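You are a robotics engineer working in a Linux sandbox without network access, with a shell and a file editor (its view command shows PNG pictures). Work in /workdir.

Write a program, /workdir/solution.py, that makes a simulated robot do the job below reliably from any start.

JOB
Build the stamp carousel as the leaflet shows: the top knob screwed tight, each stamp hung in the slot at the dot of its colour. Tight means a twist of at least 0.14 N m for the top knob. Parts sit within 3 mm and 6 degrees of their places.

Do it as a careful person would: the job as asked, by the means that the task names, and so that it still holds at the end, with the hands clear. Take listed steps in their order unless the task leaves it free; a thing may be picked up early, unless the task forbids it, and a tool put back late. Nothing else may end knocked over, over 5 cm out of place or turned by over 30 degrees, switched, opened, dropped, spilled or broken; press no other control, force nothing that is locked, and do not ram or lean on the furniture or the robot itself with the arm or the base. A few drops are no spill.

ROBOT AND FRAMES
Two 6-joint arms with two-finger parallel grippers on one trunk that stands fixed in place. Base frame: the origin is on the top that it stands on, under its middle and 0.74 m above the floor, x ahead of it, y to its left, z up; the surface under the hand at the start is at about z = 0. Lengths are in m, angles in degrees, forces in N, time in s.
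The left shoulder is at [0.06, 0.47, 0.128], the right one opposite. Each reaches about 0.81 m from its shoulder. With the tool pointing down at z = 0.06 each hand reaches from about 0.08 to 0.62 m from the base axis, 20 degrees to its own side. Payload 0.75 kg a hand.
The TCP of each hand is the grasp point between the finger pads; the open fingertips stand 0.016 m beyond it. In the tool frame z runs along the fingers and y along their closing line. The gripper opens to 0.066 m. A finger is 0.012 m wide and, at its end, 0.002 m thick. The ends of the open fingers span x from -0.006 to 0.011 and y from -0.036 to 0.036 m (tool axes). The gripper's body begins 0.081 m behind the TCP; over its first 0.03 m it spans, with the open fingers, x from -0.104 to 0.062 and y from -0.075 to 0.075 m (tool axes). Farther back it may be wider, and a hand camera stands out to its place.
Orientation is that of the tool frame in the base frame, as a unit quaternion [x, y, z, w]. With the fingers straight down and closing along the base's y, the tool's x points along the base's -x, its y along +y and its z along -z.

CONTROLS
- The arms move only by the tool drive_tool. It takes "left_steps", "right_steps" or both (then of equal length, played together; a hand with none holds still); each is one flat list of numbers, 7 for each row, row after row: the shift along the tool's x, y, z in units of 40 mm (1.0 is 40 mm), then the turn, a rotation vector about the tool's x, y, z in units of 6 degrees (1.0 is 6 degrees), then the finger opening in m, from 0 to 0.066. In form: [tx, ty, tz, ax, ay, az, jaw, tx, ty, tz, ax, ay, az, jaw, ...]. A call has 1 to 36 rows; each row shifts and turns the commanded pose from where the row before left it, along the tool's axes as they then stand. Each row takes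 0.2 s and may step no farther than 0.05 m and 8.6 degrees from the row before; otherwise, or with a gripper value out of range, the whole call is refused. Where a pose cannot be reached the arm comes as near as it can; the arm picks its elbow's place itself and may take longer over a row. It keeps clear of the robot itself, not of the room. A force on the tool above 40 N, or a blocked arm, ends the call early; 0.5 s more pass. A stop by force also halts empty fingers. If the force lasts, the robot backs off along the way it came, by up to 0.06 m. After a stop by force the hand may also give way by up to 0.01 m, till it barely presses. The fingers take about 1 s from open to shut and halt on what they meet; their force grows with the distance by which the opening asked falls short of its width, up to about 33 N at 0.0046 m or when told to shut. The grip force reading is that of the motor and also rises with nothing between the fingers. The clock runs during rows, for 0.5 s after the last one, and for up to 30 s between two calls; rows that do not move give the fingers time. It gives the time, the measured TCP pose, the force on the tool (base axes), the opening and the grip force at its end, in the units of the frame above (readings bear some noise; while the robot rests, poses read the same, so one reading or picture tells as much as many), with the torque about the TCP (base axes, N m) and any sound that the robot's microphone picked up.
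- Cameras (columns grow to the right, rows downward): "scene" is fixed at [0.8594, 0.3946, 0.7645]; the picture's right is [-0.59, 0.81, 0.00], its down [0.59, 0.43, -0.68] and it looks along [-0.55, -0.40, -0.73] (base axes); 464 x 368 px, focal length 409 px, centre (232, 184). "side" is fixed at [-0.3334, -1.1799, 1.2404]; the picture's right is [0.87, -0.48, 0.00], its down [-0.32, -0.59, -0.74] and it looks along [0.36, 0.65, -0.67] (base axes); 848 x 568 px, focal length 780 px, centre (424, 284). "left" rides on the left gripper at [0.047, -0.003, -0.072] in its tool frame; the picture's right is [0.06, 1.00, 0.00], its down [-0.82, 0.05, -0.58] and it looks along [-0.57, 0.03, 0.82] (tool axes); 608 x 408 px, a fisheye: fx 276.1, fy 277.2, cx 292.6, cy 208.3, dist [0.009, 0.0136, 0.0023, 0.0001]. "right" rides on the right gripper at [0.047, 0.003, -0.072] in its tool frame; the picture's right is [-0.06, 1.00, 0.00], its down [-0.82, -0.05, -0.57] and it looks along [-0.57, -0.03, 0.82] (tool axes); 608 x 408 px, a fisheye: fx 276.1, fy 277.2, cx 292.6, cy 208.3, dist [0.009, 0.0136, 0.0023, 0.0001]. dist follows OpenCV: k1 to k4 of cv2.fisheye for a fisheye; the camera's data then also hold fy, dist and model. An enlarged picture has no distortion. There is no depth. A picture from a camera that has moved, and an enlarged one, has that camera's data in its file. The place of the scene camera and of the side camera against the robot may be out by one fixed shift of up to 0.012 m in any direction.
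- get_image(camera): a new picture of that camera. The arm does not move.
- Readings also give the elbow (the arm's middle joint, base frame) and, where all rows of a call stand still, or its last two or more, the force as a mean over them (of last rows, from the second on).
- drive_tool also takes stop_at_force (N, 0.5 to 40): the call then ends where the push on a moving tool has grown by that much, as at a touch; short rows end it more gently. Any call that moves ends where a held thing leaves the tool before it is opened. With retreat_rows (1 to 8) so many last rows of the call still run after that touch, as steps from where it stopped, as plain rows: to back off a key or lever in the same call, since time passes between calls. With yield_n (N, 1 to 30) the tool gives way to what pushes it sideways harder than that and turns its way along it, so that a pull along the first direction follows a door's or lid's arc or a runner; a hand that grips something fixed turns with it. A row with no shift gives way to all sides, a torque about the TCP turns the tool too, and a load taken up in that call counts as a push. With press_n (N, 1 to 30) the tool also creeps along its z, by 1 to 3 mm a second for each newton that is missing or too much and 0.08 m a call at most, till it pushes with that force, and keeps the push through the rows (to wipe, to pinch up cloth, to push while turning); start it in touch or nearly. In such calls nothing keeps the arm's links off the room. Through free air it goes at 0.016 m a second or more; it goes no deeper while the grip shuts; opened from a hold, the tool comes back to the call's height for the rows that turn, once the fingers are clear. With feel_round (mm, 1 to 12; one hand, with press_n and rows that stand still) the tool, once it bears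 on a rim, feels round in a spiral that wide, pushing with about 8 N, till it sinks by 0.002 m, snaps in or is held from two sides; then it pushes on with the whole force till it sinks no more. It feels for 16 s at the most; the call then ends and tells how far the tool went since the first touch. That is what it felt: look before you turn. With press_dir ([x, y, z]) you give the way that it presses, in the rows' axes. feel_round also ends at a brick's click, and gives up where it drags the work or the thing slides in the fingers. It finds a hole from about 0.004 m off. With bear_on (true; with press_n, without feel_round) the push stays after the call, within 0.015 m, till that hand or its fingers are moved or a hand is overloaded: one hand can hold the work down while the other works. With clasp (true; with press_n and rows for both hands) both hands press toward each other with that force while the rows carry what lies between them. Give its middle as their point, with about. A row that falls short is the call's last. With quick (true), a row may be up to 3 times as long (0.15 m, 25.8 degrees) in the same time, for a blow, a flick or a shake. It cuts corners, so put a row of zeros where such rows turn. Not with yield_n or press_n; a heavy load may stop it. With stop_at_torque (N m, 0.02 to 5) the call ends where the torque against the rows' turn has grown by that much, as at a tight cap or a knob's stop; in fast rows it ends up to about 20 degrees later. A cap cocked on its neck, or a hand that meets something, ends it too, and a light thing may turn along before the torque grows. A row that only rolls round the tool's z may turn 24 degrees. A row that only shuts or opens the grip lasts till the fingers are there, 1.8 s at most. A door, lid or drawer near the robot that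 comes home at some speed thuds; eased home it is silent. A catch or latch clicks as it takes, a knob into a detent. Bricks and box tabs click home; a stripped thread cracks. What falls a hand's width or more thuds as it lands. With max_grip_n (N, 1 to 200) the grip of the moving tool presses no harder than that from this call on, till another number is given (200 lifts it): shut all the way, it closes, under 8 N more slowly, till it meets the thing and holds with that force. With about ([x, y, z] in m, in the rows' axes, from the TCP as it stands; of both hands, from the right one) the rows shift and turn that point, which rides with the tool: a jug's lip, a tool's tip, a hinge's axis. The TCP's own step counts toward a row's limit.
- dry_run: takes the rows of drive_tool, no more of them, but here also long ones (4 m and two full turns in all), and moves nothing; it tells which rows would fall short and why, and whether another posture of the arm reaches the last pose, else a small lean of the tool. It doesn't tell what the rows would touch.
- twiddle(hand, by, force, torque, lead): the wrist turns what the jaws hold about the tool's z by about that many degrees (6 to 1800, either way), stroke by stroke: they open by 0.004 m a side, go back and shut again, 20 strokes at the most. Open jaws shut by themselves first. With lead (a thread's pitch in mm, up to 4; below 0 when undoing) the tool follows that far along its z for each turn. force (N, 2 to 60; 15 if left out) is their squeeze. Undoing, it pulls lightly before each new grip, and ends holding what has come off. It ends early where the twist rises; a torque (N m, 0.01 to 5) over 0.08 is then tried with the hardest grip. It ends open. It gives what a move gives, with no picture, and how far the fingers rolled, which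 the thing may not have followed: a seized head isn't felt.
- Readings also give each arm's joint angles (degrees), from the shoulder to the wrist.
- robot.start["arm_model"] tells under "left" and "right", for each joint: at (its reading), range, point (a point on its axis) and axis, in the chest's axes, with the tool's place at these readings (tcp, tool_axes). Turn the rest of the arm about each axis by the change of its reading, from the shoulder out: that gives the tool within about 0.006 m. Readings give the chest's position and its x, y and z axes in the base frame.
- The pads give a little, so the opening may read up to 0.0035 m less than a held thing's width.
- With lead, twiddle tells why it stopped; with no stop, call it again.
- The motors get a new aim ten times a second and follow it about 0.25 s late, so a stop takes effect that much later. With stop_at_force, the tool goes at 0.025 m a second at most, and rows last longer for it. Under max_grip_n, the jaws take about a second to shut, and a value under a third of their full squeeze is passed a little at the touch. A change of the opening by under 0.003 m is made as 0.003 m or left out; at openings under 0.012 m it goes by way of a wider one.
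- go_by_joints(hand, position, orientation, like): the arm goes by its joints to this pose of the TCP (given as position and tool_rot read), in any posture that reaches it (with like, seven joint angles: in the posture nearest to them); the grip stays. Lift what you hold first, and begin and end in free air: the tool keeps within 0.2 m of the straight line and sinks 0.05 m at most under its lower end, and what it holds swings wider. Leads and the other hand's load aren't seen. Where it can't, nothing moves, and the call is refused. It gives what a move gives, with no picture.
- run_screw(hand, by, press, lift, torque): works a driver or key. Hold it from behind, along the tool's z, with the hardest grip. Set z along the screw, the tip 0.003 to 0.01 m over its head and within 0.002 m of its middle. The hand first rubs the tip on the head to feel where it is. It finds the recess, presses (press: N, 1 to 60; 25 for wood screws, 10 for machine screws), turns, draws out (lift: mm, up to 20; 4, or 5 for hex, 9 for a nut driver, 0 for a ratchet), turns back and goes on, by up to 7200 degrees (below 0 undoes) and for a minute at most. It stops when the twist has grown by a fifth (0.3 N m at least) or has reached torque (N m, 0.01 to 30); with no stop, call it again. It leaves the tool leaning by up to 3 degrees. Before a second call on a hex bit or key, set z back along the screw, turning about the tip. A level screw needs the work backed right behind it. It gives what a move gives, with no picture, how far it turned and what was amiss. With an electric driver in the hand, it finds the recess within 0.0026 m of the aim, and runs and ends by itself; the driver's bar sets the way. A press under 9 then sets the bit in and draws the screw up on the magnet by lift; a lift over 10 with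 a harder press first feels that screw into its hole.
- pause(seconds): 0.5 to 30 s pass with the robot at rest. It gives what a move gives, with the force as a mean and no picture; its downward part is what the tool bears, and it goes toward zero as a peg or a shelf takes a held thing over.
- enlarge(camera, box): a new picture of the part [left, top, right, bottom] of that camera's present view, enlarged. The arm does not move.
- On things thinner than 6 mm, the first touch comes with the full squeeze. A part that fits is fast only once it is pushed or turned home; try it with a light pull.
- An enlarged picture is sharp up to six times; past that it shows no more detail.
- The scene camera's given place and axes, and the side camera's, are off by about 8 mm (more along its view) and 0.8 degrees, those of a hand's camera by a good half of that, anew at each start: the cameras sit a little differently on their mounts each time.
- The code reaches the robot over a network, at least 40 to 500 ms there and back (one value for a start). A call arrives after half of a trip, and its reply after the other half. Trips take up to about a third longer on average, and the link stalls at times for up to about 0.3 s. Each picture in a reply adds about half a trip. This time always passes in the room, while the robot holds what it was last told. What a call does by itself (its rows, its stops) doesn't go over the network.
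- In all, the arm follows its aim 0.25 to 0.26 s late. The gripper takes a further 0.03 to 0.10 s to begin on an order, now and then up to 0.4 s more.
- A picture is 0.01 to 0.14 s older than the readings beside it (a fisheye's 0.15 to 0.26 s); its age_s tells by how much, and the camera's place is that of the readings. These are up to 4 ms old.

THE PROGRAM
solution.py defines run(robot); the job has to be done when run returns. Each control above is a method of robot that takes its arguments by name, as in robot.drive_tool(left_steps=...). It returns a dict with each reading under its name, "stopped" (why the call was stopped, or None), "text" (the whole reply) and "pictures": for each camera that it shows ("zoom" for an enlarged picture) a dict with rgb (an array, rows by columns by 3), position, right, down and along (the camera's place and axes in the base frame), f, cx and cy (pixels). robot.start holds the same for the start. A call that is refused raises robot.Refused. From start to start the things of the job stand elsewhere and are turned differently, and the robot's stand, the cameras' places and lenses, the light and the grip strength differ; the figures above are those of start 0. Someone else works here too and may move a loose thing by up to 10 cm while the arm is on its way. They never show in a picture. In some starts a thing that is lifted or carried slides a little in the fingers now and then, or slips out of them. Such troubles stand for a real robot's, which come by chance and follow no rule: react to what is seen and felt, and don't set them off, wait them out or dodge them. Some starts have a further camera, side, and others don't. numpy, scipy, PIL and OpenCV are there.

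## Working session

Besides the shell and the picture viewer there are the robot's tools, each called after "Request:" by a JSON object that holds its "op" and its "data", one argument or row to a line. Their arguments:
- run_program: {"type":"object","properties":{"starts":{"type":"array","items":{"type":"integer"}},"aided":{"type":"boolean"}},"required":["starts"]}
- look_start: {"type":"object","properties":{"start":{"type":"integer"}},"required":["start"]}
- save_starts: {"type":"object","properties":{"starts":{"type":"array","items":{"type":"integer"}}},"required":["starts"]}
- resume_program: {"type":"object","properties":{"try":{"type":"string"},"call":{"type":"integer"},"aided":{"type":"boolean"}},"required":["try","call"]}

Start 0 reads:
clock: 0.0
left_position: [0.3479, 0.0541, 0.2151]
left_tool_rot: [0.003, 1.0, 0.007, -0.006]
left_wrist_force: [0.4, -0.4, 0.4]
left_torque: [0.03, -0.02, -0.01]
left_gripper_width: 0.0659
left_finger_force: 0.1
left_joint angles: [55.3, 34.3, 0.0, 41.7, 0.1, 105.1, 55.0]
left_elbow: [0.1839, 0.2911, 0.3419]
right_position: [0.3307, -0.3106, 0.2819]
right_tool_rot: [-0.001, 1.0, -0.003, -0.005]
right_wrist_force: [-0.1, -0.2, 0.5]
right_torque: [-0.01, 0.03, -0.01]
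right_gripper_width: 0.0659
right_finger_force: 0.0
right_joint angles: [30.5, -7.4, 0.0, 88.1, 0.0, 100.0, 30.3]
right_elbow: [0.078, -0.4601, 0.433]
chest position: [-0.0001, -0.0001, 0.1281]
chest axes: [[1.0, 0.0, 0.0], [0.0, 1.0, 0.0], [0.0, 0.0, 1.0]]
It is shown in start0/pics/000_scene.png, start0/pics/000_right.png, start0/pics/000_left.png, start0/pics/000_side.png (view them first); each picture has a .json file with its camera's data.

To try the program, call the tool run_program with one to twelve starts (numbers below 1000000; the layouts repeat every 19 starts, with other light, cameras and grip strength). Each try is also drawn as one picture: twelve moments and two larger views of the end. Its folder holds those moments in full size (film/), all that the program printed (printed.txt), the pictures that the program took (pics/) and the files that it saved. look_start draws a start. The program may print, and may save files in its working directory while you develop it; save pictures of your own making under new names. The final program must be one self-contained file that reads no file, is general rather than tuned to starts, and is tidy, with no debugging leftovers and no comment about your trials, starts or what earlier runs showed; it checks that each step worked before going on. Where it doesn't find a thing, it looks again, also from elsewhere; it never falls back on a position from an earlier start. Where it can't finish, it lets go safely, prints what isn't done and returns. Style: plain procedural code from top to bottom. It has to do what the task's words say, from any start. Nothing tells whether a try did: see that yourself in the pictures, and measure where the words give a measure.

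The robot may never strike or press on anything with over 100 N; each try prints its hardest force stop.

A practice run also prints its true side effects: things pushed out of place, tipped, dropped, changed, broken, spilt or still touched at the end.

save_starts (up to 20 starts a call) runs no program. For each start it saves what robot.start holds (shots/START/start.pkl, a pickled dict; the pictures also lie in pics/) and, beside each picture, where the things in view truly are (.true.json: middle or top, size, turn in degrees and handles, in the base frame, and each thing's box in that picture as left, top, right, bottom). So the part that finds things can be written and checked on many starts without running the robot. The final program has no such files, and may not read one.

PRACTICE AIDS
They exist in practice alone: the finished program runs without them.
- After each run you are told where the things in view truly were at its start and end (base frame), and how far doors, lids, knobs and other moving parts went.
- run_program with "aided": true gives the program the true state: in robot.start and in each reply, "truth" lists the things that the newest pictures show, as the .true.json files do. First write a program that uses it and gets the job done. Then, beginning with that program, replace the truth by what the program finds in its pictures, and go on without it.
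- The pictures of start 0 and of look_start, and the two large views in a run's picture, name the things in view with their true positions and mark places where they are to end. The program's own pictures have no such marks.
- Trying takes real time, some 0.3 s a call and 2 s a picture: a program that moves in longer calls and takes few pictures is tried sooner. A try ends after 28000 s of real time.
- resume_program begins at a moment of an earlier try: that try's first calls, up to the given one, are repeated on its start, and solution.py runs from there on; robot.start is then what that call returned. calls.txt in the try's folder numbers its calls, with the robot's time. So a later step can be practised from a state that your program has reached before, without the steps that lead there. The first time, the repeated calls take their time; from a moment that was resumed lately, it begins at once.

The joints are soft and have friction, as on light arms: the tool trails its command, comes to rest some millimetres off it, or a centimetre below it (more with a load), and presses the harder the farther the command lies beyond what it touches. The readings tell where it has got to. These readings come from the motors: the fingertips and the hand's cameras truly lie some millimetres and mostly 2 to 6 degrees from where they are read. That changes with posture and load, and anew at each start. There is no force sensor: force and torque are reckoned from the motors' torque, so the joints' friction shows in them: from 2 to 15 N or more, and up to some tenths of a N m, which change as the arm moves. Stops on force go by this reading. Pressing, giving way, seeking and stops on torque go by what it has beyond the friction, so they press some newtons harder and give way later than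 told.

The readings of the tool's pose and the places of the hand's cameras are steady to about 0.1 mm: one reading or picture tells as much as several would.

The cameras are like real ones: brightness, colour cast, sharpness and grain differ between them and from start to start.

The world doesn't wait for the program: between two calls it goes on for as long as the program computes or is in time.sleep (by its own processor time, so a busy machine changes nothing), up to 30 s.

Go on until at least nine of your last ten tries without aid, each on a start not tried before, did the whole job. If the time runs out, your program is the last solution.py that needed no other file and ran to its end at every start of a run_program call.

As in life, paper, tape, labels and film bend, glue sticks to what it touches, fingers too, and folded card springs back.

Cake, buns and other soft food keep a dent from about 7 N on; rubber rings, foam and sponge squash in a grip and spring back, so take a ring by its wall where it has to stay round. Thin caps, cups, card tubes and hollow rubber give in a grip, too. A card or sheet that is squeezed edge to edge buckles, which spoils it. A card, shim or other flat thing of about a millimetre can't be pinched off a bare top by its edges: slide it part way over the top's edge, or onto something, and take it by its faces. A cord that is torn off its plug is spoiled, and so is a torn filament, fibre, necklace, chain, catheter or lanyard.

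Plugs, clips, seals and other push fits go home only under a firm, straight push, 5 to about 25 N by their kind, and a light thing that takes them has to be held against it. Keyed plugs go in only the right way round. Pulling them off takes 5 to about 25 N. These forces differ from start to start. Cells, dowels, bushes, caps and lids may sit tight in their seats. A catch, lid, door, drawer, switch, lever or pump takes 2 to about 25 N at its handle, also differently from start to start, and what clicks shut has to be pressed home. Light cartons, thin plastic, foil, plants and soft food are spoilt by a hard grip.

```bash
cd /workdir; ls -laR . | head -50; cat start0/pics/*.json; nproc; free -g; python3 -V; python3 -c "import cv2, scipy, numpy; print(cv2.__version__, scipy.__version__, numpy.__version__)"
```

```text
.:
total 16
drwxr-xr-x  4 agent agent 4096 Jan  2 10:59 .
drwxr-xr-x 22 root  root  4096 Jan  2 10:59 ..
drwxr-xr-x  2 agent agent 4096 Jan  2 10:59 pics
drwxr-xr-x  3 agent agent 4096 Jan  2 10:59 start0

./pics:
total 8
drwxr-xr-x 2 agent agent 4096 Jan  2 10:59 .
drwxr-xr-x 4 agent agent 4096 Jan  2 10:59 ..

./start0:
total 12
drwxr-xr-x 3 agent agent 4096 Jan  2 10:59 .
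drwxr-xr-x 4 agent agent 4096 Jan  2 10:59 ..
drwxr-xr-x 2 agent agent 4096 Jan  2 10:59 pics

./start0/pics:
total 1768
drwxr-xr-x 2 agent agent   4096 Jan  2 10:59 .
drwxr-xr-x 3 agent agent   4096 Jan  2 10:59 ..
-rw-r--r-- 1 agent agent    272 Jan  1  1970 000_left.json
-rw-r--r-- 1 agent agent 329498 Jan  1  1970 000_left.png
-rw-r--r-- 1 agent agent    274 Jan  1  1970 000_right.json
-rw-r--r-- 1 agent agent 322328 Jan  1  1970 000_right.png
-rw-r--r-- 1 agent agent    197 Jan  1  1970 000_scene.json
-rw-r--r-- 1 agent agent 317392 Jan  1  1970 000_scene.png
-rw-r--r-- 1 agent agent    200 Jan  1  1970 000_side.json
-rw-r--r-- 1 agent agent 807099 Jan  1  1970 000_side.png
{"position": [0.3007, 0.0509, 0.2868], "right": [-0.0554, 0.9984, 0.0143], "down": [0.8234, 0.0375, 0.5663], "along": [0.5648, 0.0432, -0.8241], "f": 276.1, "cx": 292.6, "cy": 208.3, "fy": 277.2, "dist": [0.009, 0.0136, 0.0023, 0.0001], "model": "fisheye", "age_s": 0.199}{"position": [0.284, -0.3075, 0.3542], "right": [0.0573, 0.9983, -0.0073], "down": [0.8225, -0.0431, 0.5671], "along": [0.5658, -0.0385, -0.8237], "f": 276.1, "cx": 292.6, "cy": 208.3, "fy": 277.2, "dist": [0.009, 0.0136, 0.0023, 0.0001], "model": "fisheye", "age_s": 0.176}{"position": [0.8594, 0.3946, 0.7645], "right": [-0.5917, 0.8062, 0.0], "down": [0.5899, 0.433, -0.6815], "along": [-0.5494, -0.4032, -0.7318], "f": 409.4, "cx": 232.0, "cy": 184.0, "age_s": 0.113}{"position": [-0.3334, -1.1799, 1.2404], "right": [0.8747, -0.4847, 0.0], "down": [-0.3246, -0.5858, -0.7426], "along": [0.3599, 0.6496, -0.6697], "f": 780.3, "cx": 424.0, "cy": 284.0, "age_s": 0.094}2
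               total        used        free      shared  buff/cache   available
Mem:               3           0           3           0           0           3
Swap:              0           0           0
Python 3.13.15
4.12.0 1.16.1 2.3.5
```

View /workdir/start0/pics/000_scene.png

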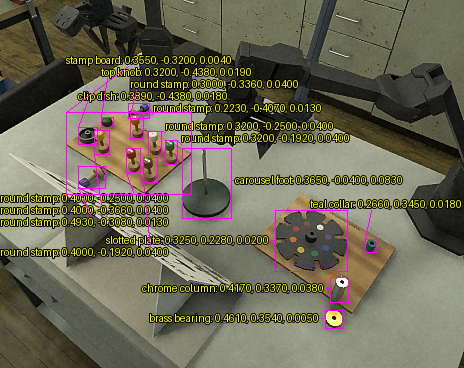

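View /workdir/start0/pics/000_right.png

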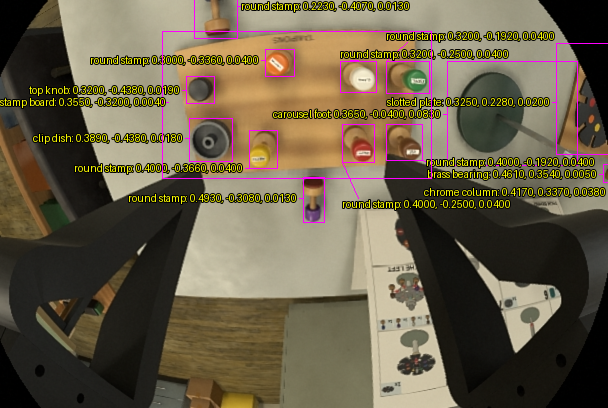

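View /workdir/start0/pics/000_left.png

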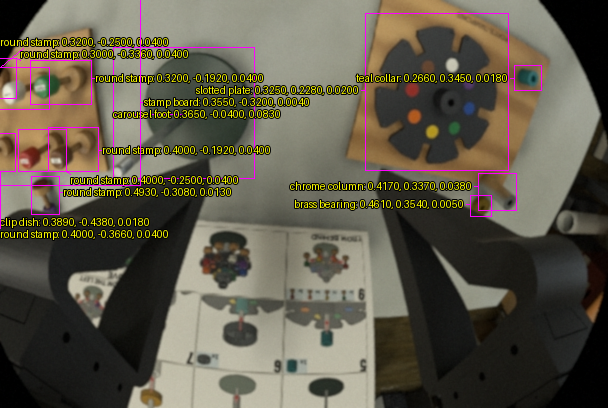

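View /workdir/start0/pics/000_side.png

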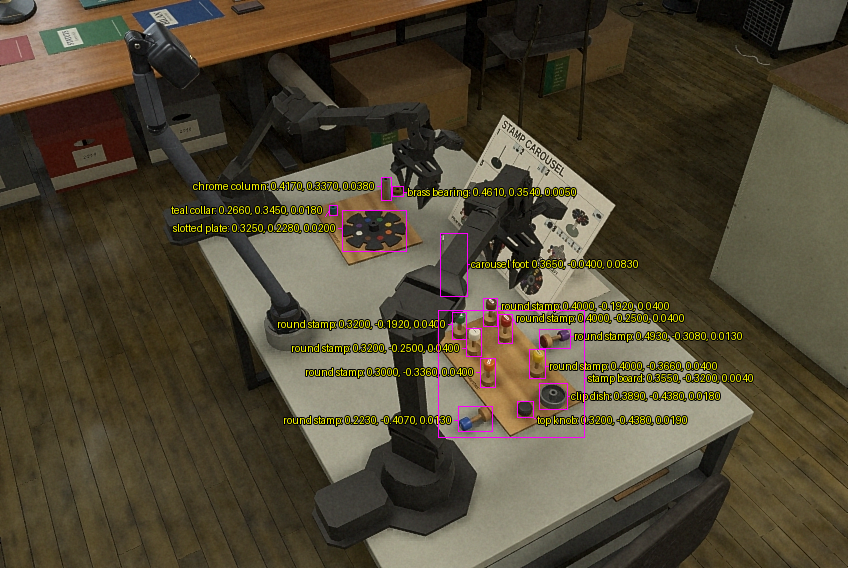

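Request:
{"op": "save_starts", "data": {
  "starts": [0,1,2,3,4,5,6,7,8,9,10,11,12,13,14,15,16,17,18]
}}

```text
shots/0: start.pkl, pics/000_scene.true.json, pics/000_right.true.json, pics/000_left.true.json, pics/000_side.true.json
shots/1: start.pkl, pics/000_scene.true.json, pics/000_right.true.json, pics/000_left.true.json, pics/000_side.true.json
shots/2: start.pkl, pics/000_scene.true.json, pics/000_right.true.json, pics/000_left.true.json, pics/000_side.true.json
shots/3: start.pkl, pics/000_scene.true.json, pics/000_right.true.json, pics/000_left.true.json, pics/000_side.true.json
shots/4: start.pkl, pics/000_scene.true.json, pics/000_right.true.json, pics/000_left.true.json, pics/000_side.true.json
shots/5: start.pkl, pics/000_scene.true.json, pics/000_right.true.json, pics/000_left.true.json, pics/000_side.true.json
shots/6: start.pkl, pics/000_scene.true.json, pics/000_right.true.json, pics/000_left.true.json, pics/000_side.true.json
shots/7: start.pkl, pics/000_scene.true.json, pics/000_right.true.json, pics/000_left.true.json, pics/000_side.true.json
shots/8: start.pkl, pics/000_scene.true.json, pics/000_right.true.json, pics/000_left.true.json, pics/000_side.true.json
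shots/9: start.pkl, pics/000_scene.true.json, pics/000_right.true.json, pics/000_left.true.json, pics/000_side.true.json
shots/10: start.pkl, pics/000_scene.true.json, pics/000_right.true.json, pics/000_left.true.json, pics/000_side.true.json
shots/11: start.pkl, pics/000_scene.true.json, pics/000_right.true.json, pics/000_left.true.json, pics/000_side.true.json
shots/12: start.pkl, pics/000_scene.true.json, pics/000_right.true.json, pics/000_left.true.json, pics/000_side.true.json
shots/13: start.pkl, pics/000_scene.true.json, pics/000_right.true.json, pics/000_left.true.json, pics/000_side.true.json
shots/14: start.pkl, pics/000_scene.true.json, pics/000_right.true.json, pics/000_left.true.json, pics/000_side.true.json
shots/15: start.pkl, pics/000_scene.true.json, pics/000_right.true.json, pics/000_left.true.json, pics/000_side.true.json
shots/16: start.pkl, pics/000_scene.true.json, pics/000_right.true.json, pics/000_left.true.json, pics/000_side.true.json
shots/17: start.pkl, pics/000_scene.true.json, pics/000_right.true.json, pics/000_left.true.json, pics/000_side.true.json
shots/18: start.pkl, pics/000_scene.true.json, pics/000_right.true.json, pics/000_left.true.json, pics/000_side.true.json
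```

```bash
cd /workdir; ls -R shots | head -40; cat shots/0/pics/*scene.true.json
```

```text
shots:
0
1
10
11
12
13
14
15
16
17
18
2
3
4
5
6
7
8
9

shots/0:
pics
start.pkl

shots/0/pics:
000_left.json
000_left.png
000_left.true.json
000_right.json
000_right.png
000_right.true.json
000_scene.json
000_scene.png
000_scene.true.json
000_side.json
000_side.png
000_side.true.json

shots/1:
{"time_s": 0.0, "things": [{"name": "carousel foot", "centre": [0.365, -0.04, 0.083], "size": [0.12, 0.12, 0.166], "yaw": -90.0, "tilt": 0, "foot_top_z": [0.0, 0.167], "box": [182, 148, 231, 218]}, {"name": "chrome column", "centre": [0.417, 0.337, 0.038], "size": [0.021, 0.02, 0.06], "yaw": -154.0, "tilt": 0, "foot_top_z": [0.008, 0.068], "box": [330, 277, 348, 302]}, {"name": "brass bearing", "centre": [0.461, 0.354, 0.005], "size": [0.03, 0.029, 0.01], "yaw": -52.0, "tilt": 0, "foot_top_z": [0.0, 0.01], "box": [325, 310, 342, 328]}, {"name": "slotted plate", "centre": [0.325, 0.228, 0.02], "size": [0.16, 0.16, 0.024], "yaw": -94.0, "tilt": 0, "foot_top_z": [0.008, 0.032], "box": [275, 210, 347, 271]}, {"name": "teal collar", "centre": [0.266, 0.345, 0.018], "size": [0.019, 0.018, 0.02], "yaw": -94.0, "tilt": 0, "foot_top_z": [0.008, 0.028], "box": [365, 239, 377, 252]}, {"name": "clip dish", "centre": [0.389, -0.438, 0.018], "size": [0.052, 0.049, 0.02], "yaw": -134.0, "tilt": 0, "foot_top_z": [0.008, 0.028], "box": [78, 127, 97, 144]}, {"name": "round stamp", "centre": [0.4, -0.25, 0.04], "size": [0.03, 0.03, 0.064], "yaw": -90.0, "tilt": 0, "foot_top_z": [0.008, 0.072], "box": [126, 148, 140, 172]}, {"name": "round stamp", "centre": [0.3, -0.336, 0.04], "size": [0.03, 0.03, 0.064], "yaw": 42.0, "tilt": 0, "foot_top_z": [0.008, 0.072], "box": [130, 115, 143, 138]}, {"name": "round stamp",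 "centre": [0.4, -0.366, 0.04], "size": [0.03, 0.03, 0.064], "yaw": -90.0, "tilt": 0, "foot_top_z": [0.008, 0.072], "box": [94, 130, 109, 154]}, {"name": "round stamp", "centre": [0.32, -0.192, 0.04], "size": [0.03, 0.03, 0.064], "yaw": -90.0, "tilt": 0, "foot_top_z": [0.008, 0.072], "box": [165, 140, 177, 164]}, {"name": "round stamp", "centre": [0.223, -0.407, 0.013], "size": [0.03, 0.03, 0.064], "yaw": -67.0, "tilt": 94, "foot_top_z": [-0.006, 0.032], "box": [128, 103, 149, 118]}, {"name": "round stamp", "centre": [0.493, -0.308, 0.013], "size": [0.03, 0.03, 0.064], "yaw": 87.0, "tilt": 94, "foot_top_z": [-0.005, 0.032], "box": [78, 166, 105, 188]}, {"name": "round stamp", "centre": [0.32, -0.25, 0.04], "size": [0.03, 0.03, 0.064], "yaw": -90.0, "tilt": 0, "foot_top_z": [0.008, 0.072], "box": [148, 131, 161, 155]}, {"name": "round stamp", "centre": [0.4, -0.192, 0.04], "size": [0.03, 0.03, 0.064], "yaw": -90.0, "tilt": 0, "foot_top_z": [0.008, 0.072], "box": [143, 157, 157, 182]}, {"name": "top knob", "centre": [0.32, -0.438, 0.019], "size": [0.03, 0.03, 0.022], "yaw": 0.0, "tilt": 0, "foot_top_z": [0.008, 0.03], "box": [101, 117, 113, 127]}, {"name": "stamp board", "centre": [0.355, -0.32, 0.004], "size": [0.3, 0.18, 0.008], "yaw": -90.0, "tilt": 0, "foot_top_z": [0.0, 0.008], "box": [66, 112, 191, 194]}]}
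```

```bash
cd /workdir; cat > t0.py <<'E'
import pickle, json, numpy as np
from PIL import Image
s=pickle.load(open('shots/0/start.pkl','rb'))
for k,v in s.items():
    if k=='pictures':
        for c,p in v.items(): print(c,{a:(b.shape if a=='rgb' else b) for a,b in p.items()})
    else: print(k,':',v)
for i in range(19):
    s=pickle.load(open(f'shots/{i}/start.pkl','rb'))
    th={}
    for c in s['pictures']:
        for t in json.load(open(f'shots/{i}/pics/000_{c}.true.json'))['things']:
            th[(t['name'],tuple(t['centre']))]=t
    print('---',i,list(s['pictures']), s['left_position'], s['right_position'], s['pictures']['scene']['position'], s['pictures']['scene']['rgb'].shape)
    for k,t in th.items(): print('  ',t['name'],t['centre'],t['size'],t['yaw'],t['tilt'],t['foot_top_z'])
E
python3 t0.py > t0.txt; head -c 14000 t0.txt
```

```text
stopped : None
text : clock: 0.0
left_position: [0.3479, 0.0541, 0.2151]
left_tool_rot: [0.003, 1.0, 0.007, -0.006]
left_wrist_force: [0.4, -0.4, 0.4]
left_torque: [0.03, -0.02, -0.01]
left_gripper_width: 0.0659
left_finger_force: 0.1
left_joint angles: [55.3, 34.3, 0.0, 41.7, 0.1, 105.1, 55.0]
left_elbow: [0.1839, 0.2911, 0.3419]
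right_position: [0.3307, -0.3106, 0.2819]
right_tool_rot: [-0.001, 1.0, -0.003, -0.005]
right_wrist_force: [-0.1, -0.2, 0.5]
right_torque: [-0.01, 0.03, -0.01]
right_gripper_width: 0.0659
right_finger_force: 0.0
right_joint angles: [30.5, -7.4, 0.0, 88.1, 0.0, 100.0, 30.3]
right_elbow: [0.078, -0.4601, 0.433]
chest position: [-0.0001, -0.0001, 0.1281]
chest axes: [[1.0, 0.0, 0.0], [0.0, 1.0, 0.0], [0.0, 0.0, 1.0]]
clock : 0.0
left_position : [0.3479, 0.0541, 0.2151]
left_tool_rot : [0.003, 1.0, 0.007, -0.006]
left_wrist_force : [0.4, -0.4, 0.4]
left_torque : [0.03, -0.02, -0.01]
left_gripper_width : 0.0659
left_finger_force : 0.1
left_joint angles : [55.3, 34.3, 0.0, 41.7, 0.1, 105.1, 55.0]
left_elbow : [0.1839, 0.2911, 0.3419]
right_position : [0.3307, -0.3106, 0.2819]
right_tool_rot : [-0.001, 1.0, -0.003, -0.005]
right_wrist_force : [-0.1, -0.2, 0.5]
right_torque : [-0.01, 0.03, -0.01]
right_gripper_width : 0.0659
right_finger_force : 0.0
right_joint angles : [30.5, -7.4, 0.0, 88.1, 0.0, 100.0, 30.3]
right_elbow : [0.078, -0.4601, 0.433]
chest position : [-0.0001, -0.0001, 0.1281]
chest axes : [[1.0, 0.0, 0.0], [0.0, 1.0, 0.0], [0.0, 0.0, 1.0]]
scene {'position': array([0.8594, 0.3946, 0.7645]), 'right': array([-0.5917,  0.8062,  0.    ]), 'down': array([ 0.5899,  0.433 , -0.6815]), 'along': array([-0.5494, -0.4032, -0.7318]), 'f': 409.4, 'cx': 232.0, 'cy': 184.0, 'age_s': 0.113, 'rgb': (368, 464, 3)}
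right {'position': array([ 0.284 , -0.3075,  0.3542]), 'right': array([ 0.0573,  0.9983, -0.0073]), 'down': array([ 0.8225, -0.0431,  0.5671]), 'along': array([ 0.5658, -0.0385, -0.8237]), 'f': 276.1, 'cx': 292.6, 'cy': 208.3, 'fy': 277.2, 'dist': array([0.009 , 0.0136, 0.0023, 0.0001]), 'model': 'fisheye', 'age_s': 0.176, 'rgb': (408, 608, 3)}
left {'position': array([0.3007, 0.0509, 0.2868]), 'right': array([-0.0554,  0.9984,  0.0143]), 'down': array([0.8234, 0.0375, 0.5663]), 'along': array([ 0.5648,  0.0432, -0.8241]), 'f': 276.1, 'cx': 292.6, 'cy': 208.3, 'fy': 277.2, 'dist': array([0.009 , 0.0136, 0.0023, 0.0001]), 'model': 'fisheye', 'age_s': 0.199, 'rgb': (408, 608, 3)}
side {'position': array([-0.3334, -1.1799,  1.2404]), 'right': array([ 0.8747, -0.4847,  0.    ]), 'down': array([-0.3246, -0.5858, -0.7426]), 'along': array([ 0.3599,  0.6496, -0.6697]), 'f': 780.3, 'cx': 424.0, 'cy': 284.0, 'age_s': 0.094, 'rgb': (568, 848, 3)}
arm_model : {'left': {'at': [55.27, 34.34, 0.0, 41.66, 0.12, 105.1, 54.95], 'range': [[-175.0, 175.0], [-104.0, 70.0], [0.0, 0.0], [2.0, 178.0], [-175.0, 175.0], [-105.0, 126.0], [-175.0, 175.0]], 'point': [[0.06, 0.47, -0.048], [0.06, 0.47, 0.0], [0.06, 0.47, 0.0], [0.1844, 0.2905, 0.2142], [0.295, 0.131, 0.2626], [0.3503, 0.0513, 0.2868], [0.349, 0.0528, 0.182]], 'axis': [[0.0, 0.0, -1.0], [0.8218, 0.5698, 0.0], [0.0, 0.0, 0.0], [0.8218, 0.5698, 0.0], [-0.5528, 0.7974, -0.242], [0.8221, 0.5693, -0.0021], [0.0126, -0.0146, 0.9998]], 'slides': [False, False, False, False, False, False, False], 'tcp': [0.3478, 0.0542, 0.087], 'tool_axes': [[-0.9999, 0.0052, 0.0119], [0.0053, 0.9999, 0.0145], [-0.0118, 0.0146, -0.9998]]}, 'right': {'at': [30.46, -7.38, 0.0, 88.07, 0.05, 100.04, 30.3], 'range': [[-175.0, 175.0], [-104.0, 70.0], [0.0, 0.0], [2.0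, 178.0], [-175.0, 175.0], [-105.0, 126.0], [-175.0, 175.0]], 'point': [[0.06, -0.47, -0.048], [0.06, -0.47, 0.0], [0.06, -0.47, 0.0], [0.0777, -0.4596, 0.3052], [0.2478, -0.3595, 0.3375], [0.3329, -0.3095, 0.3537], [0.3317, -0.3101, 0.249]], 'axis': [[0.0, 0.0, 1.0], [-0.5069, 0.862, 0.0], [0.0, 0.0, 0.0], [-0.5069, 0.862, 0.0], [0.8507, 0.5002, 0.1618], [-0.507, 0.862, 0.0008], [-0.0114, -0.0058, -0.9999]], 'slides': [False, False, False, False, False, False, False], 'tcp': [0.3307, -0.3107, 0.154], 'tool_axes': [[-0.9999, -0.0021, 0.0106], [-0.0022, 1.0, -0.0057], [-0.0106, -0.0058, -0.9999]]}}
--- 0 ['scene', 'right', 'left', 'side'] [0.3479, 0.0541, 0.2151] [0.3307, -0.3106, 0.2819] [0.8594 0.3946 0.7645] (368, 464, 3)
   carousel foot [0.365, -0.04, 0.083] [0.12, 0.12, 0.166] -90.0 0 [0.0, 0.167]
   chrome column [0.417, 0.337, 0.038] [0.021, 0.02, 0.06] -154.0 0 [0.008, 0.068]
   brass bearing [0.461, 0.354, 0.005] [0.03, 0.029, 0.01] -52.0 0 [0.0, 0.01]
   slotted plate [0.325, 0.228, 0.02] [0.16, 0.16, 0.024] -94.0 0 [0.008, 0.032]
   teal collar [0.266, 0.345, 0.018] [0.019, 0.018, 0.02] -94.0 0 [0.008, 0.028]
   clip dish [0.389, -0.438, 0.018] [0.052, 0.049, 0.02] -134.0 0 [0.008, 0.028]
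   round stamp [0.4, -0.25, 0.04] [0.03, 0.03, 0.064] -90.0 0 [0.008, 0.072]
   round stamp [0.3, -0.336, 0.04] [0.03, 0.03, 0.064] 42.0 0 [0.008, 0.072]
   round stamp [0.4, -0.366, 0.04] [0.03, 0.03, 0.064] -90.0 0 [0.008, 0.072]
   round stamp [0.32, -0.192, 0.04] [0.03, 0.03, 0.064] -90.0 0 [0.008, 0.072]
   round stamp [0.223, -0.407, 0.013] [0.03, 0.03, 0.064] -67.0 94 [-0.006, 0.032]
   round stamp [0.493, -0.308, 0.013] [0.03, 0.03, 0.064] 87.0 94 [-0.005, 0.032]
   round stamp [0.32, -0.25, 0.04] [0.03, 0.03, 0.064] -90.0 0 [0.008, 0.072]
   round stamp [0.4, -0.192, 0.04] [0.03, 0.03, 0.064] -90.0 0 [0.008, 0.072]
   top knob [0.32, -0.438, 0.019] [0.03, 0.03, 0.022] 0.0 0 [0.008, 0.03]
   stamp board [0.355, -0.32, 0.004] [0.3, 0.18, 0.008] -90.0 0 [0.0, 0.008]
--- 1 ['scene', 'right', 'left', 'side'] [0.2856, 0.0389, 0.2652] [0.2987, -0.1888, 0.2983] [ 0.8499 -0.0154  0.7295] (368, 464, 3)
   carousel foot [0.265, 0.01, 0.083] [0.12, 0.12, 0.166] -90.0 0 [0.0, 0.167]
   chrome column [0.286, 0.317, 0.038] [0.021, 0.02, 0.06] -89.0 0 [0.008, 0.068]
   brass bearing [0.226, 0.316, 0.013] [0.03, 0.029, 0.01] -89.0 0 [0.008, 0.018]
   slotted plate [0.233, 0.203, 0.02] [0.16, 0.16, 0.024] -89.0 0 [0.008, 0.032]
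   teal collar [0.166, 0.315, 0.018] [0.019, 0.018, 0.02] -89.0 0 [0.008, 0.028]
   clip dish [0.329, -0.39, 0.018] [0.052, 0.049, 0.02] -93.0 0 [0.008, 0.028]
   round stamp [0.3, -0.2, 0.04] [0.03, 0.03, 0.064] -90.0 0 [0.008, 0.072]
   round stamp [0.22, -0.258, 0.04] [0.03, 0.03, 0.064] -90.0 0 [0.008, 0.072]
   round stamp [0.393, -0.317, 0.013] [0.03, 0.03, 0.064] 93.0 94 [-0.009, 0.035]
   round stamp [0.22, -0.142, 0.04] [0.03, 0.03, 0.064] -90.0 0 [0.008, 0.072]
   round stamp [0.212, -0.326, 0.04] [0.03, 0.03, 0.064] 88.0 0 [0.008, 0.072]
   round stamp [0.34, -0.256, 0.04] [0.03, 0.03, 0.064] 107.0 0 [0.008, 0.072]
   round stamp [0.22, -0.2, 0.04] [0.03, 0.03, 0.064] -90.0 0 [0.008, 0.072]
   round stamp [0.3, -0.142, 0.04] [0.03, 0.03, 0.064] -90.0 0 [0.008, 0.072]
   top knob [0.264, -0.386, 0.019] [0.03, 0.03, 0.022] -165.0 0 [0.008, 0.03]
   leaflet [0.474, -0.052, 0.133] [0.42, 0.193, 0.265] -91.0 0 [0.0, 0.265]
--- 2 ['scene', 'right', 'left', 'side'] [0.3328, 0.1171, 0.2552] [0.3352, -0.2492, 0.2778] [ 0.5942 -0.7297  0.6193] (368, 464, 3)
   carousel foot [0.365, 0.01, 0.083] [0.12, 0.12, 0.166] -90.0 0 [0.0, 0.167]
   chrome column [0.452, 0.353, 0.01] [0.021, 0.02, 0.06] 99.0 90 [-0.003, 0.023]
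   brass bearing [0.374, 0.396, 0.011] [0.03, 0.029, 0.01] -66.0 28 [-0.002, 0.025]
   slotted plate [0.343, 0.228, 0.02] [0.16, 0.16, 0.024] -82.0 0 [0.008, 0.032]
   teal collar [0.261, 0.33, 0.018] [0.019, 0.018, 0.02] -82.0 0 [0.008, 0.028]
   clip dish [0.448, -0.399, 0.018] [0.052, 0.049, 0.02] -139.0 18 [-0.003, 0.038]
   round stamp [0.4, -0.2, 0.04] [0.03, 0.03, 0.064] -90.0 0 [0.008, 0.072]
   round stamp [0.32, -0.258, 0.04] [0.03, 0.03, 0.064] -90.0 0 [0.008, 0.072]
   round stamp [0.428, -0.316, 0.04] [0.03, 0.03, 0.064] 124.0 0 [0.008, 0.072]
   round stamp [0.32, -0.142, 0.04] [0.03, 0.03, 0.064] -90.0 0 [0.008, 0.072]
   round stamp [0.32, -0.316, 0.04] [0.03, 0.03, 0.064] -90.0 0 [0.008, 0.072]
   round stamp [0.438, -0.25, 0.04] [0.03, 0.03, 0.064] 134.0 0 [0.008, 0.072]
   round stamp [0.32, -0.2, 0.04] [0.03, 0.03, 0.064] -90.0 0 [0.008, 0.072]
   round stamp [0.4, -0.142, 0.04] [0.03, 0.03, 0.064] -90.0 0 [0.008, 0.072]
   top knob [0.325, -0.372, 0.019] [0.03, 0.03, 0.022] 60.0 0 [0.008, 0.03]
   stamp board [0.355, -0.27, 0.004] [0.3, 0.18, 0.008] -90.0 0 [0.0, 0.008]
--- 3 ['scene', 'right', 'left', 'side'] [0.3376, 0.1017, 0.2158] [0.3141, -0.1605, 0.2525] [0.882  0.4089 0.6714] (368, 464, 3)
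   carousel foot [0.365, 0.01, 0.083] [0.12, 0.12, 0.166] -90.0 0 [0.0, 0.167]
   chrome column [0.418, 0.372, 0.038] [0.021, 0.02, 0.06] 144.0 0 [0.008, 0.068]
   brass bearing [0.352, 0.355, 0.013] [0.03, 0.029, 0.01] -93.0 0 [0.008, 0.018]
   slotted plate [0.353, 0.242, 0.02] [0.16, 0.16, 0.024] -93.0 0 [0.008, 0.032]
   teal collar [0.292, 0.358, 0.018] [0.019, 0.018, 0.02] -93.0 0 [0.008, 0.028]
   clip dish [0.4, -0.388, 0.018] [0.052, 0.049, 0.02] -90.0 0 [0.008, 0.028]
   round stamp [0.4, -0.2, 0.04] [0.03, 0.03, 0.064] -90.0 0 [0.008, 0.072]
   round stamp [0.32, -0.258, 0.04] [0.03, 0.03, 0.064] -90.0 0 [0.008, 0.072]
   round stamp [0.371, -0.312, 0.04] [0.03, 0.03, 0.064] -94.0 0 [0.008, 0.072]
   round stamp [0.32, -0.142, 0.04] [0.03, 0.03, 0.064] -90.0 0 [0.008, 0.072]
   round stamp [0.32, -0.316, 0.04] [0.03, 0.03, 0.064] -90.0 0 [0.008, 0.072]
   round stamp [0.504, -0.27, 0.013] [0.03, 0.03, 0.064] 92.0 94 [-0.006, 0.032]
   round stamp [0.32, -0.2, 0.04] [0.03, 0.03, 0.064] -90.0 0 [0.008, 0.072]
   round stamp [0.4, -0.142, 0.04] [0.03, 0.03, 0.064] -90.0 0 [0.008, 0.072]
   top knob [0.339, -0.377, 0.019] [0.03, 0.03, 0.022] 44.0 0 [0.008, 0.03]
   carousel parts board [0.348, 0.275, 0.004] [0.25, 0.2, 0.008] -93.0 0 [0.0, 0.008]
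--- 4 ['scene', 'right', 'left', 'side'] [0.3345, 0.1098, 0.2162] [0.3108, -0.1671, 0.2737] [0.6619 0.337  0.8712] (368, 464, 3)
   carousel foot [0.365, 0.01, 0.083] [0.12, 0.12, 0.166] -90.0 0 [0.0, 0.167]
   chrome column [0.4, 0.351, 0.038] [0.021, 0.02, 0.06] 49.0 0 [0.008, 0.068]
   brass bearing [0.353, 0.329, 0.013] [0.03, 0.029, 0.01] -93.0 0 [0.008, 0.018]
   slotted plate [0.353, 0.216, 0.02] [0.16, 0.16, 0.024] -93.0 0 [0.008, 0.032]
   teal collar [0.293, 0.333, 0.018] [0.019, 0.018, 0.02] -93.0 0 [0.008, 0.028]
   clip dish [0.449, -0.383, 0.017] [0.052, 0.049, 0.02] -173.0 18 [-0.001, 0.035]
   round stamp [0.4, -0.2, 0.04] [0.03, 0.03, 0.064] -90.0 0 [0.008, 0.072]
   round stamp [0.273, -0.247, 0.04] [0.03, 0.03, 0.064] -19.0 0 [0.008, 0.072]
   round stamp [0.4, -0.316, 0.04] [0.03, 0.03, 0.064] -90.0 0 [0.008, 0.072]
   round stamp [0.32, -0.142, 0.04] [0.03, 0.03, 0.064] -90.0 0 [0.008, 0.072]
   round stamp [0.228, -0.396, 0.032] [0.03, 0.03, 0.064] -30.0 0 [0.0, 0.064]
   round stamp [0.4, -0.258, 0.04] [0.03, 0.03, 0.064] -90.0 0 [0.008, 0.072]
   round stamp [0.32, -0.2, 0.04] [0.03, 0.03, 0.064] -90.0 0 [0.008, 0.072]
   round stamp [0.4, -0.142, 0.04] [0.03, 0.03, 0.064] -90.0 0 [0.008, 0.072]
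   top knob [0.374, -0.401, 0.019] [0.03, 0.03, 0.022] 19.0 0 [0.008, 0.03]
   carousel parts board [0.349, 0.249, 0.004] [0.25, 0.2, 0.008] -93.0 0 [0.0, 0.008]
--- 5 ['scene', 'right', 'left', 'side'] [0.3392, 0.0941, 0.2158] [0.3571, -0.2152, 0.2163] [0.8602 0.1733 0.8371] (368, 464, 3)
   carousel foot [0.365, 0.01, 0.083] [0.12, 0.12, 0.166] -90.0 0 [0.0, 0.167]
   chrome column [0.404, 0.335, 0.038] [0.021, 0.02, 0.06] -10.0 0 [0.008, 0.068]
   brass bearing [0.461, 0.343, 0.011] [0.03, 0.029, 0.01] 151.0 26 [-0.002, 0.024]
   slotted plate [0.339, 0.225, 0.02] [0.16, 0.16, 0.024] -100.0 0 [0.008, 0.032]
   teal collar [0.294, 0.348, 0.018] [0.019, 0.018, 0.02] -100.0 0 [0.008, 0.028]
   clip dish [0.4, -0.388, 0.018] [0.052, 0.049, 0.02] -90.0 0 [0.008, 0.028]
   round stamp [0.4, -0.2, 0.04] [0.03, 0.03, 0.064] -90.0 0 [0.008, 0.072]
   round stamp [0.32, -0.258, 0.04] [0.03, 0.03, 0.064] -90.0 0 [0.008, 0.072]
   round stamp [0.338, -0.306, 0.04] [0.03, 0.03, 0.064] -107.0 0 [0.008, 0.072]
   round stamp [0.32, -0.142, 0.04] [0.03, 0.03, 0.064] -90.0 0 [0.008, 0.072]
   round stamp [0.27, -0.31, 0.04] [0.03, 0.03, 0.064] -146.0 0 [0.008, 0.072]
   round stamp [0.433, -0.269, 0.04] [0.03, 0.03, 0.064] 69.0 0 [0.008, 0.072]
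   round stamp [0.32, -0.2, 0.04] [0.03, 0.03, 0.064] -90.0 0 [0.008, 0.072]
   round stamp [0.4, -0.142, 0.04] [0.03, 0.03, 0.064] -90.0 0 [0.008, 0.072]
   top knob [0.32, -0.388, 0.019] [0.03, 0.03, 0.022] 0.0 0 [0.008, 0.03]
   stamp board [0.355, -0.27, 0.004] [0.3, 0.18, 0.008] -90.0 0 [0.0, 0.008]
--- 6 ['scene', 'right', 'left', 'side'] [0.2878, 0.0128, 0.2151] [0.3633, -0.3853, 0.2543] [0.7775 0.3515 0.7991] (368, 464, 3)
   carousel foot [0.315, -0.04, 0.083] [0.12, 0.12, 0.166] -90.0 0 [0.0, 0.167]
   chrome column [0.339, 0.304, 0.038] [0.021, 0.02, 0.06] -56.0 0 [0.008, 0.068]
   brass bearing [0.401, 0.278, 0.01] [0.03, 0.029, 0.01] 79.0 21 [0.0, 0.02]
   slotted plate [0.289, 0.156, 0.02] [0.16, 0.16, 0.024] -94.0 0 [0.008, 0.032]
   teal collar [0.192, 0.347, 0.009] [0.019, 0.018, 0.02] 12.0 90 [-0.003, 0.021]
   clip dish [0.407, -0.349, 0.016] [0.052, 0.049, 0.02] -179.0 13 [0.0, 0.031]
   round stamp [0.35, -0.25, 0.04] [0.03, 0.03, 0.064] -90.0 0 [0.008, 0.072]
   round stamp [0.219, -0.296, 0.04] [0.03, 0.03, 0.064] -150.0 0 [0.008, 0.072]
   round stamp [0.312, -0.394, 0.04] [0.03, 0.03, 0.064] -23.0 0 [0.008, 0.072]
   round stamp [0.27, -0.192, 0.04] [0.03, 0.03, 0.064] -90.0 0 [0.008, 0.072]
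   round stamp [0.252, -0.37, 0.04] [0.03, 0.03, 0.064] 96.0 0 [0.008, 0.072]
   round stamp [0.442, -0.305, 0.013] [0.03, 0.03, 0.064] -115.0 94 [-0.006, 0.032]
   round stamp [0.27, -0.25, 0.04] [0.03, 0.03, 0.064] -90.0 0 [0.008, 0.072]
   round stamp [0.35, -0.192, 0.04] [0.03, 0.03, 0.064] -90.0 0 [0.008, 0.072]
   top knob [0.444, -0.452, 0.011] [0.03, 0.03, 0.022] -127.0 180 [0.0, 0.022]
   stamp board [0.305, -0.32, 0.004] [0.3, 0.18, 0.008] -90.0 0 [0.0, 0.008]
--- 7 ['scene', 'right', 'lef
```

```bash
cd /workdir; cat > t1.py <<'E'
import pickle, json, numpy as np
for i in range(19):
    s=pickle.load(open(f'shots/{i}/start.pkl','rb'))
    th={}
    for c in s['pictures']:
        for t in json.load(open(f'shots/{i}/pics/000_{c}.true.json'))['things']:
            th[(t['name'],tuple(t['centre']))]=t
    print('---',i,list(s['pictures']), s['pictures']['scene']['position'], s['pictures']['scene']['rgb'].shape, s['pictures']['left']['rgb'].shape, s['pictures']['left']['f'])
    out=[]
    for k,t in th.items():
        n=t['name'].split()[-1]
        c=[int(round(1000*x)) for x in t['centre']]
        if n=='stamp' and t['yaw']==-90 and t['tilt']==0: continue
        out.append(f"{n}{c}".replace(' ','')+(f"T{t['tilt']}" if t['tilt'] else '')+(f"y{int(t['yaw'])}" if n in('board','leaflet','plate') else ''))
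    print('  ',' '.join(out))
E
python3 t1.py
```

```text
--- 0 ['scene', 'right', 'left', 'side'] [0.8594 0.3946 0.7645] (368, 464, 3) (408, 608, 3) 276.1
   foot[365,-40,83] column[417,337,38] bearing[461,354,5] plate[325,228,20]y-94 collar[266,345,18] dish[389,-438,18] stamp[300,-336,40] stamp[223,-407,13]T94 stamp[493,-308,13]T94 knob[320,-438,19] board[355,-320,4]y-90
--- 1 ['scene', 'right', 'left', 'side'] [ 0.8499 -0.0154  0.7295] (368, 464, 3) (408, 608, 3) 276.1
   foot[265,10,83] column[286,317,38] bearing[226,316,13] plate[233,203,20]y-89 collar[166,315,18] dish[329,-390,18] stamp[393,-317,13]T94 stamp[212,-326,40] stamp[340,-256,40] knob[264,-386,19] leaflet[474,-52,133]y-91
--- 2 ['scene', 'right', 'left', 'side'] [ 0.5942 -0.7297  0.6193] (368, 464, 3) (408, 608, 3) 276.1
   foot[365,10,83] column[452,353,10]T90 bearing[374,396,11]T28 plate[343,228,20]y-82 collar[261,330,18] dish[448,-399,18]T18 stamp[428,-316,40] stamp[438,-250,40] knob[325,-372,19] board[355,-270,4]y-90
--- 3 ['scene', 'right', 'left', 'side'] [0.882  0.4089 0.6714] (368, 464, 3) (408, 608, 3) 276.1
   foot[365,10,83] column[418,372,38] bearing[352,355,13] plate[353,242,20]y-93 collar[292,358,18] dish[400,-388,18] stamp[371,-312,40] stamp[504,-270,13]T94 knob[339,-377,19] board[348,275,4]y-93
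--- 4 ['scene', 'right', 'left', 'side'] [0.6619 0.337  0.8712] (368, 464, 3) (408, 608, 3) 276.1
   foot[365,10,83] column[400,351,38] bearing[353,329,13] plate[353,216,20]y-93 collar[293,333,18] dish[449,-383,17]T18 stamp[273,-247,40] stamp[228,-396,32] knob[374,-401,19] board[349,249,4]y-93
--- 5 ['scene', 'right', 'left', 'side'] [0.8602 0.1733 0.8371] (368, 464, 3) (408, 608, 3) 276.1
   foot[365,10,83] column[404,335,38] bearing[461,343,11]T26 plate[339,225,20]y-100 collar[294,348,18] dish[400,-388,18] stamp[338,-306,40] stamp[270,-310,40] stamp[433,-269,40] knob[320,-388,19] board[355,-270,4]y-90
--- 6 ['scene', 'right', 'left', 'side'] [0.7775 0.3515 0.7991] (368, 464, 3) (408, 608, 3) 276.1
   foot[315,-40,83] column[339,304,38] bearing[401,278,10]T21 plate[289,156,20]y-94 collar[192,347,9]T90 dish[407,-349,16]T13 stamp[219,-296,40] stamp[312,-394,40] stamp[252,-370,40] stamp[442,-305,13]T94 knob[444,-452,11]T180 board[305,-320,4]y-90
--- 7 ['scene', 'right', 'left', 'side'] [ 0.9584 -0.0585  1.1716] (368, 464, 3) (408, 608, 3) 276.1
   foot[265,-40,83] column[299,303,38] bearing[320,358,10]T18 plate[240,192,20]y-92 collar[179,308,18] dish[300,-438,18] stamp[323,-379,40] stamp[120,-345,13]T94 stamp[332,-310,40] knob[220,-438,19] leaflet[486,-154,133]y-95
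--- 8 ['scene', 'right', 'left', 'side'] [-0.1696  0.609   1.1735] (368, 464, 3) (408, 608, 3) 276.1
   foot[315,-40,83] column[364,311,38] bearing[370,361,11]T25 plate[260,218,20]y-103 collar[219,360,18] dish[353,-447,18] stamp[449,-361,13]T94 stamp[327,-348,40] knob[288,-440,19] leaflet[555,-40,133]y-90
--- 9 ['scene', 'right', 'left', 'side'] [0.995  0.1272 0.6916] (368, 464, 3) (408, 608, 3) 276.1
   foot[315,-40,83] column[344,311,38] bearing[395,355,5] plate[310,175,20]y-85 collar[234,282,18] dish[332,-474,17]T18 stamp[315,-356,40] stamp[248,-381,40] stamp[394,-308,40] knob[270,-438,19] leaflet[555,-9,133]y-92
--- 10 ['scene', 'right', 'left', 'side'] [-0.0457  0.5306  0.8351] (368, 464, 3) (408, 608, 3) 276.1
   foot[315,60,83] column[371,400,38] bearing[294,396,13] plate[271,286,20]y-105 collar[236,412,18] dish[370,-343,18] stamp[252,-207,40] stamp[365,-271,40] stamp[232,-276,40] knob[294,-419,11]T180 board[305,-220,4]y-90
--- 11 ['scene', 'right', 'left', 'side'] [0.7936 0.2087 0.9083] (368, 464, 3) (408, 608, 3) 276.1
   foot[365,10,83] column[394,404,10]T90 bearing[341,325,13] plate[353,213,20]y-87 collar[281,322,18] dish[400,-388,18] stamp[505,-277,13]T94 stamp[305,-325,40] knob[320,-388,19] board[355,-270,4]y-90
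--- 12 ['scene', 'right', 'left', 'side'] [-0.3352  0.482   0.6257] (368, 464, 3) (408, 608, 3) 276.1
   foot[265,-40,83] column[301,268,38] bearing[355,273,10]T20 plate[213,178,20]y-109 collar[187,306,18] dish[284,-481,16]T13 stamp[202,-378,40] knob[220,-438,19] leaflet[505,-40,133]y-90
--- 13 ['scene', 'right', 'left', 'side'] [0.6629 0.3218 0.8648] (368, 464, 3) (408, 608, 3) 276.1
   foot[265,-40,83] column[280,308,38] bearing[305,360,10]T18 plate[208,205,20]y-100 collar[195,359,18] dish[332,-438,18] stamp[170,-313,40] stamp[189,-400,40] stamp[394,-353,13]T94 knob[253,-436,19] board[255,-320,4]y-90
--- 14 ['scene', 'right', 'left', 'side'] [0.7588 0.5352 0.6076] (368, 464, 3) (408, 608, 3) 276.1
   foot[365,-90,83] column[385,260,38] bearing[386,310,11]T29 plate[357,138,20]y-77 collar[268,233,18] dish[439,-412,18] stamp[313,-398,40] stamp[373,-431,40] stamp[275,-465,40] stamp[392,-351,40] knob[337,-483,19] board[344,169,4]y-77
--- 15 ['scene', 'right', 'left', 'side'] [0.9    0.3704 0.6915] (368, 464, 3) (408, 608, 3) 276.1
   foot[365,10,83] column[410,385,38] bearing[334,351,13] plate[333,238,20]y-93 collar[274,355,18] dish[441,-352,18] stamp[283,-249,40] stamp[375,-316,40] stamp[295,-314,40] knob[330,-411,19] board[355,-270,4]y-90
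--- 16 ['scene', 'right', 'left', 'side'] [-0.5087  0.7759  0.7807] (368, 464, 3) (408, 608, 3) 276.1
   foot[315,10,83] column[342,342,38] bearing[358,382,13] plate[256,251,20]y-108 collar[228,379,18] dish[332,-343,18] stamp[231,-258,40] stamp[452,-293,13]T94 knob[312,-417,19] leaflet[555,10,133]y-90
--- 17 ['scene', 'right', 'left', 'side'] [0.9715 0.0532 1.1562] (368, 464, 3) (408, 608, 3) 276.1
   foot[265,-40,83] column[300,299,38] bearing[244,320,13] plate[209,212,20]y-111 collar[188,341,18] dish[336,-477,16]T15 stamp[393,-383,13]T94 stamp[181,-367,40] stamp[280,-342,40] knob[240,-445,19] leaflet[504,-23,133]y-88
--- 18 ['scene', 'right', 'left', 'side'] [ 0.8485 -0.6139  0.6203] (368, 464, 3) (408, 608, 3) 276.1
   foot[365,10,83] column[380,344,38] bearing[422,381,10]T21 plate[346,223,20]y-80 collar[261,323,18] dish[393,-432,16]T13 stamp[295,-279,40] stamp[428,-332,40] stamp[203,-383,32] stamp[385,-256,40] knob[320,-388,19] board[355,-270,4]y-90
```

View /workdir/shots/2/pics/000_side.png

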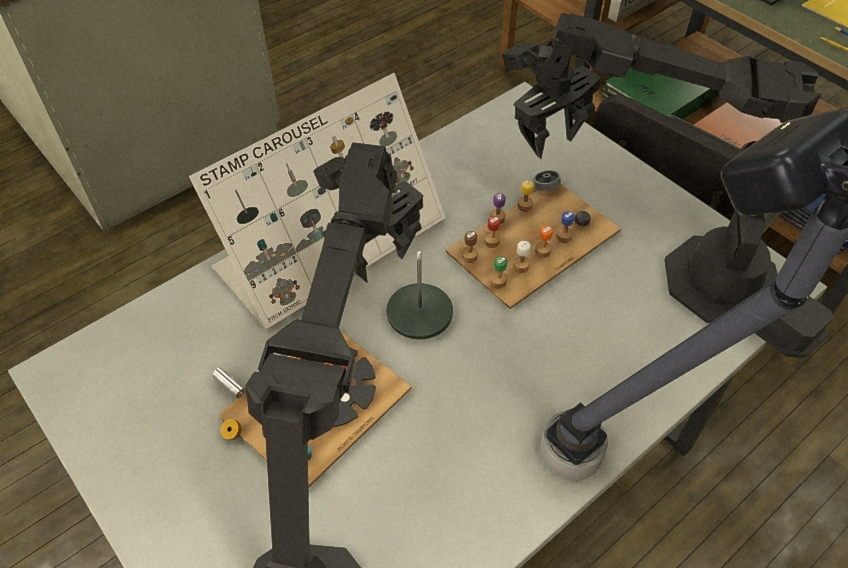

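```bash
cd /workdir; cat > solution.py <<'E'
import numpy as np
from scipy.spatial.transform import Rotation as Rot
def run(robot):
    s = robot.start
    print(s.get('truth'))
    r = robot.go_by_joints(hand='left', position=[0.25,0.45,0.3], orientation=[0,1,0,0])
    print(r['text'])
    r = robot.get_image(camera='side')
    print(r['text'])
    r = robot.enlarge(camera='side', box=[180,60,460,340])
    print(r['text'], {k:(v.shape if k=='rgb' else v) for k,v in r['pictures']['zoom'].items()})
    r = robot.enlarge(camera='side', box=[440,160,630,310])
    r = robot.enlarge(camera='side', box=[200,320,420,490])
    r = robot.drive_tool(left_steps=[0,0,0.5,0,0,0,0.06])
    print(r['text'], list(r['pictures']), list(r))
E
```

```text
(no output)
```

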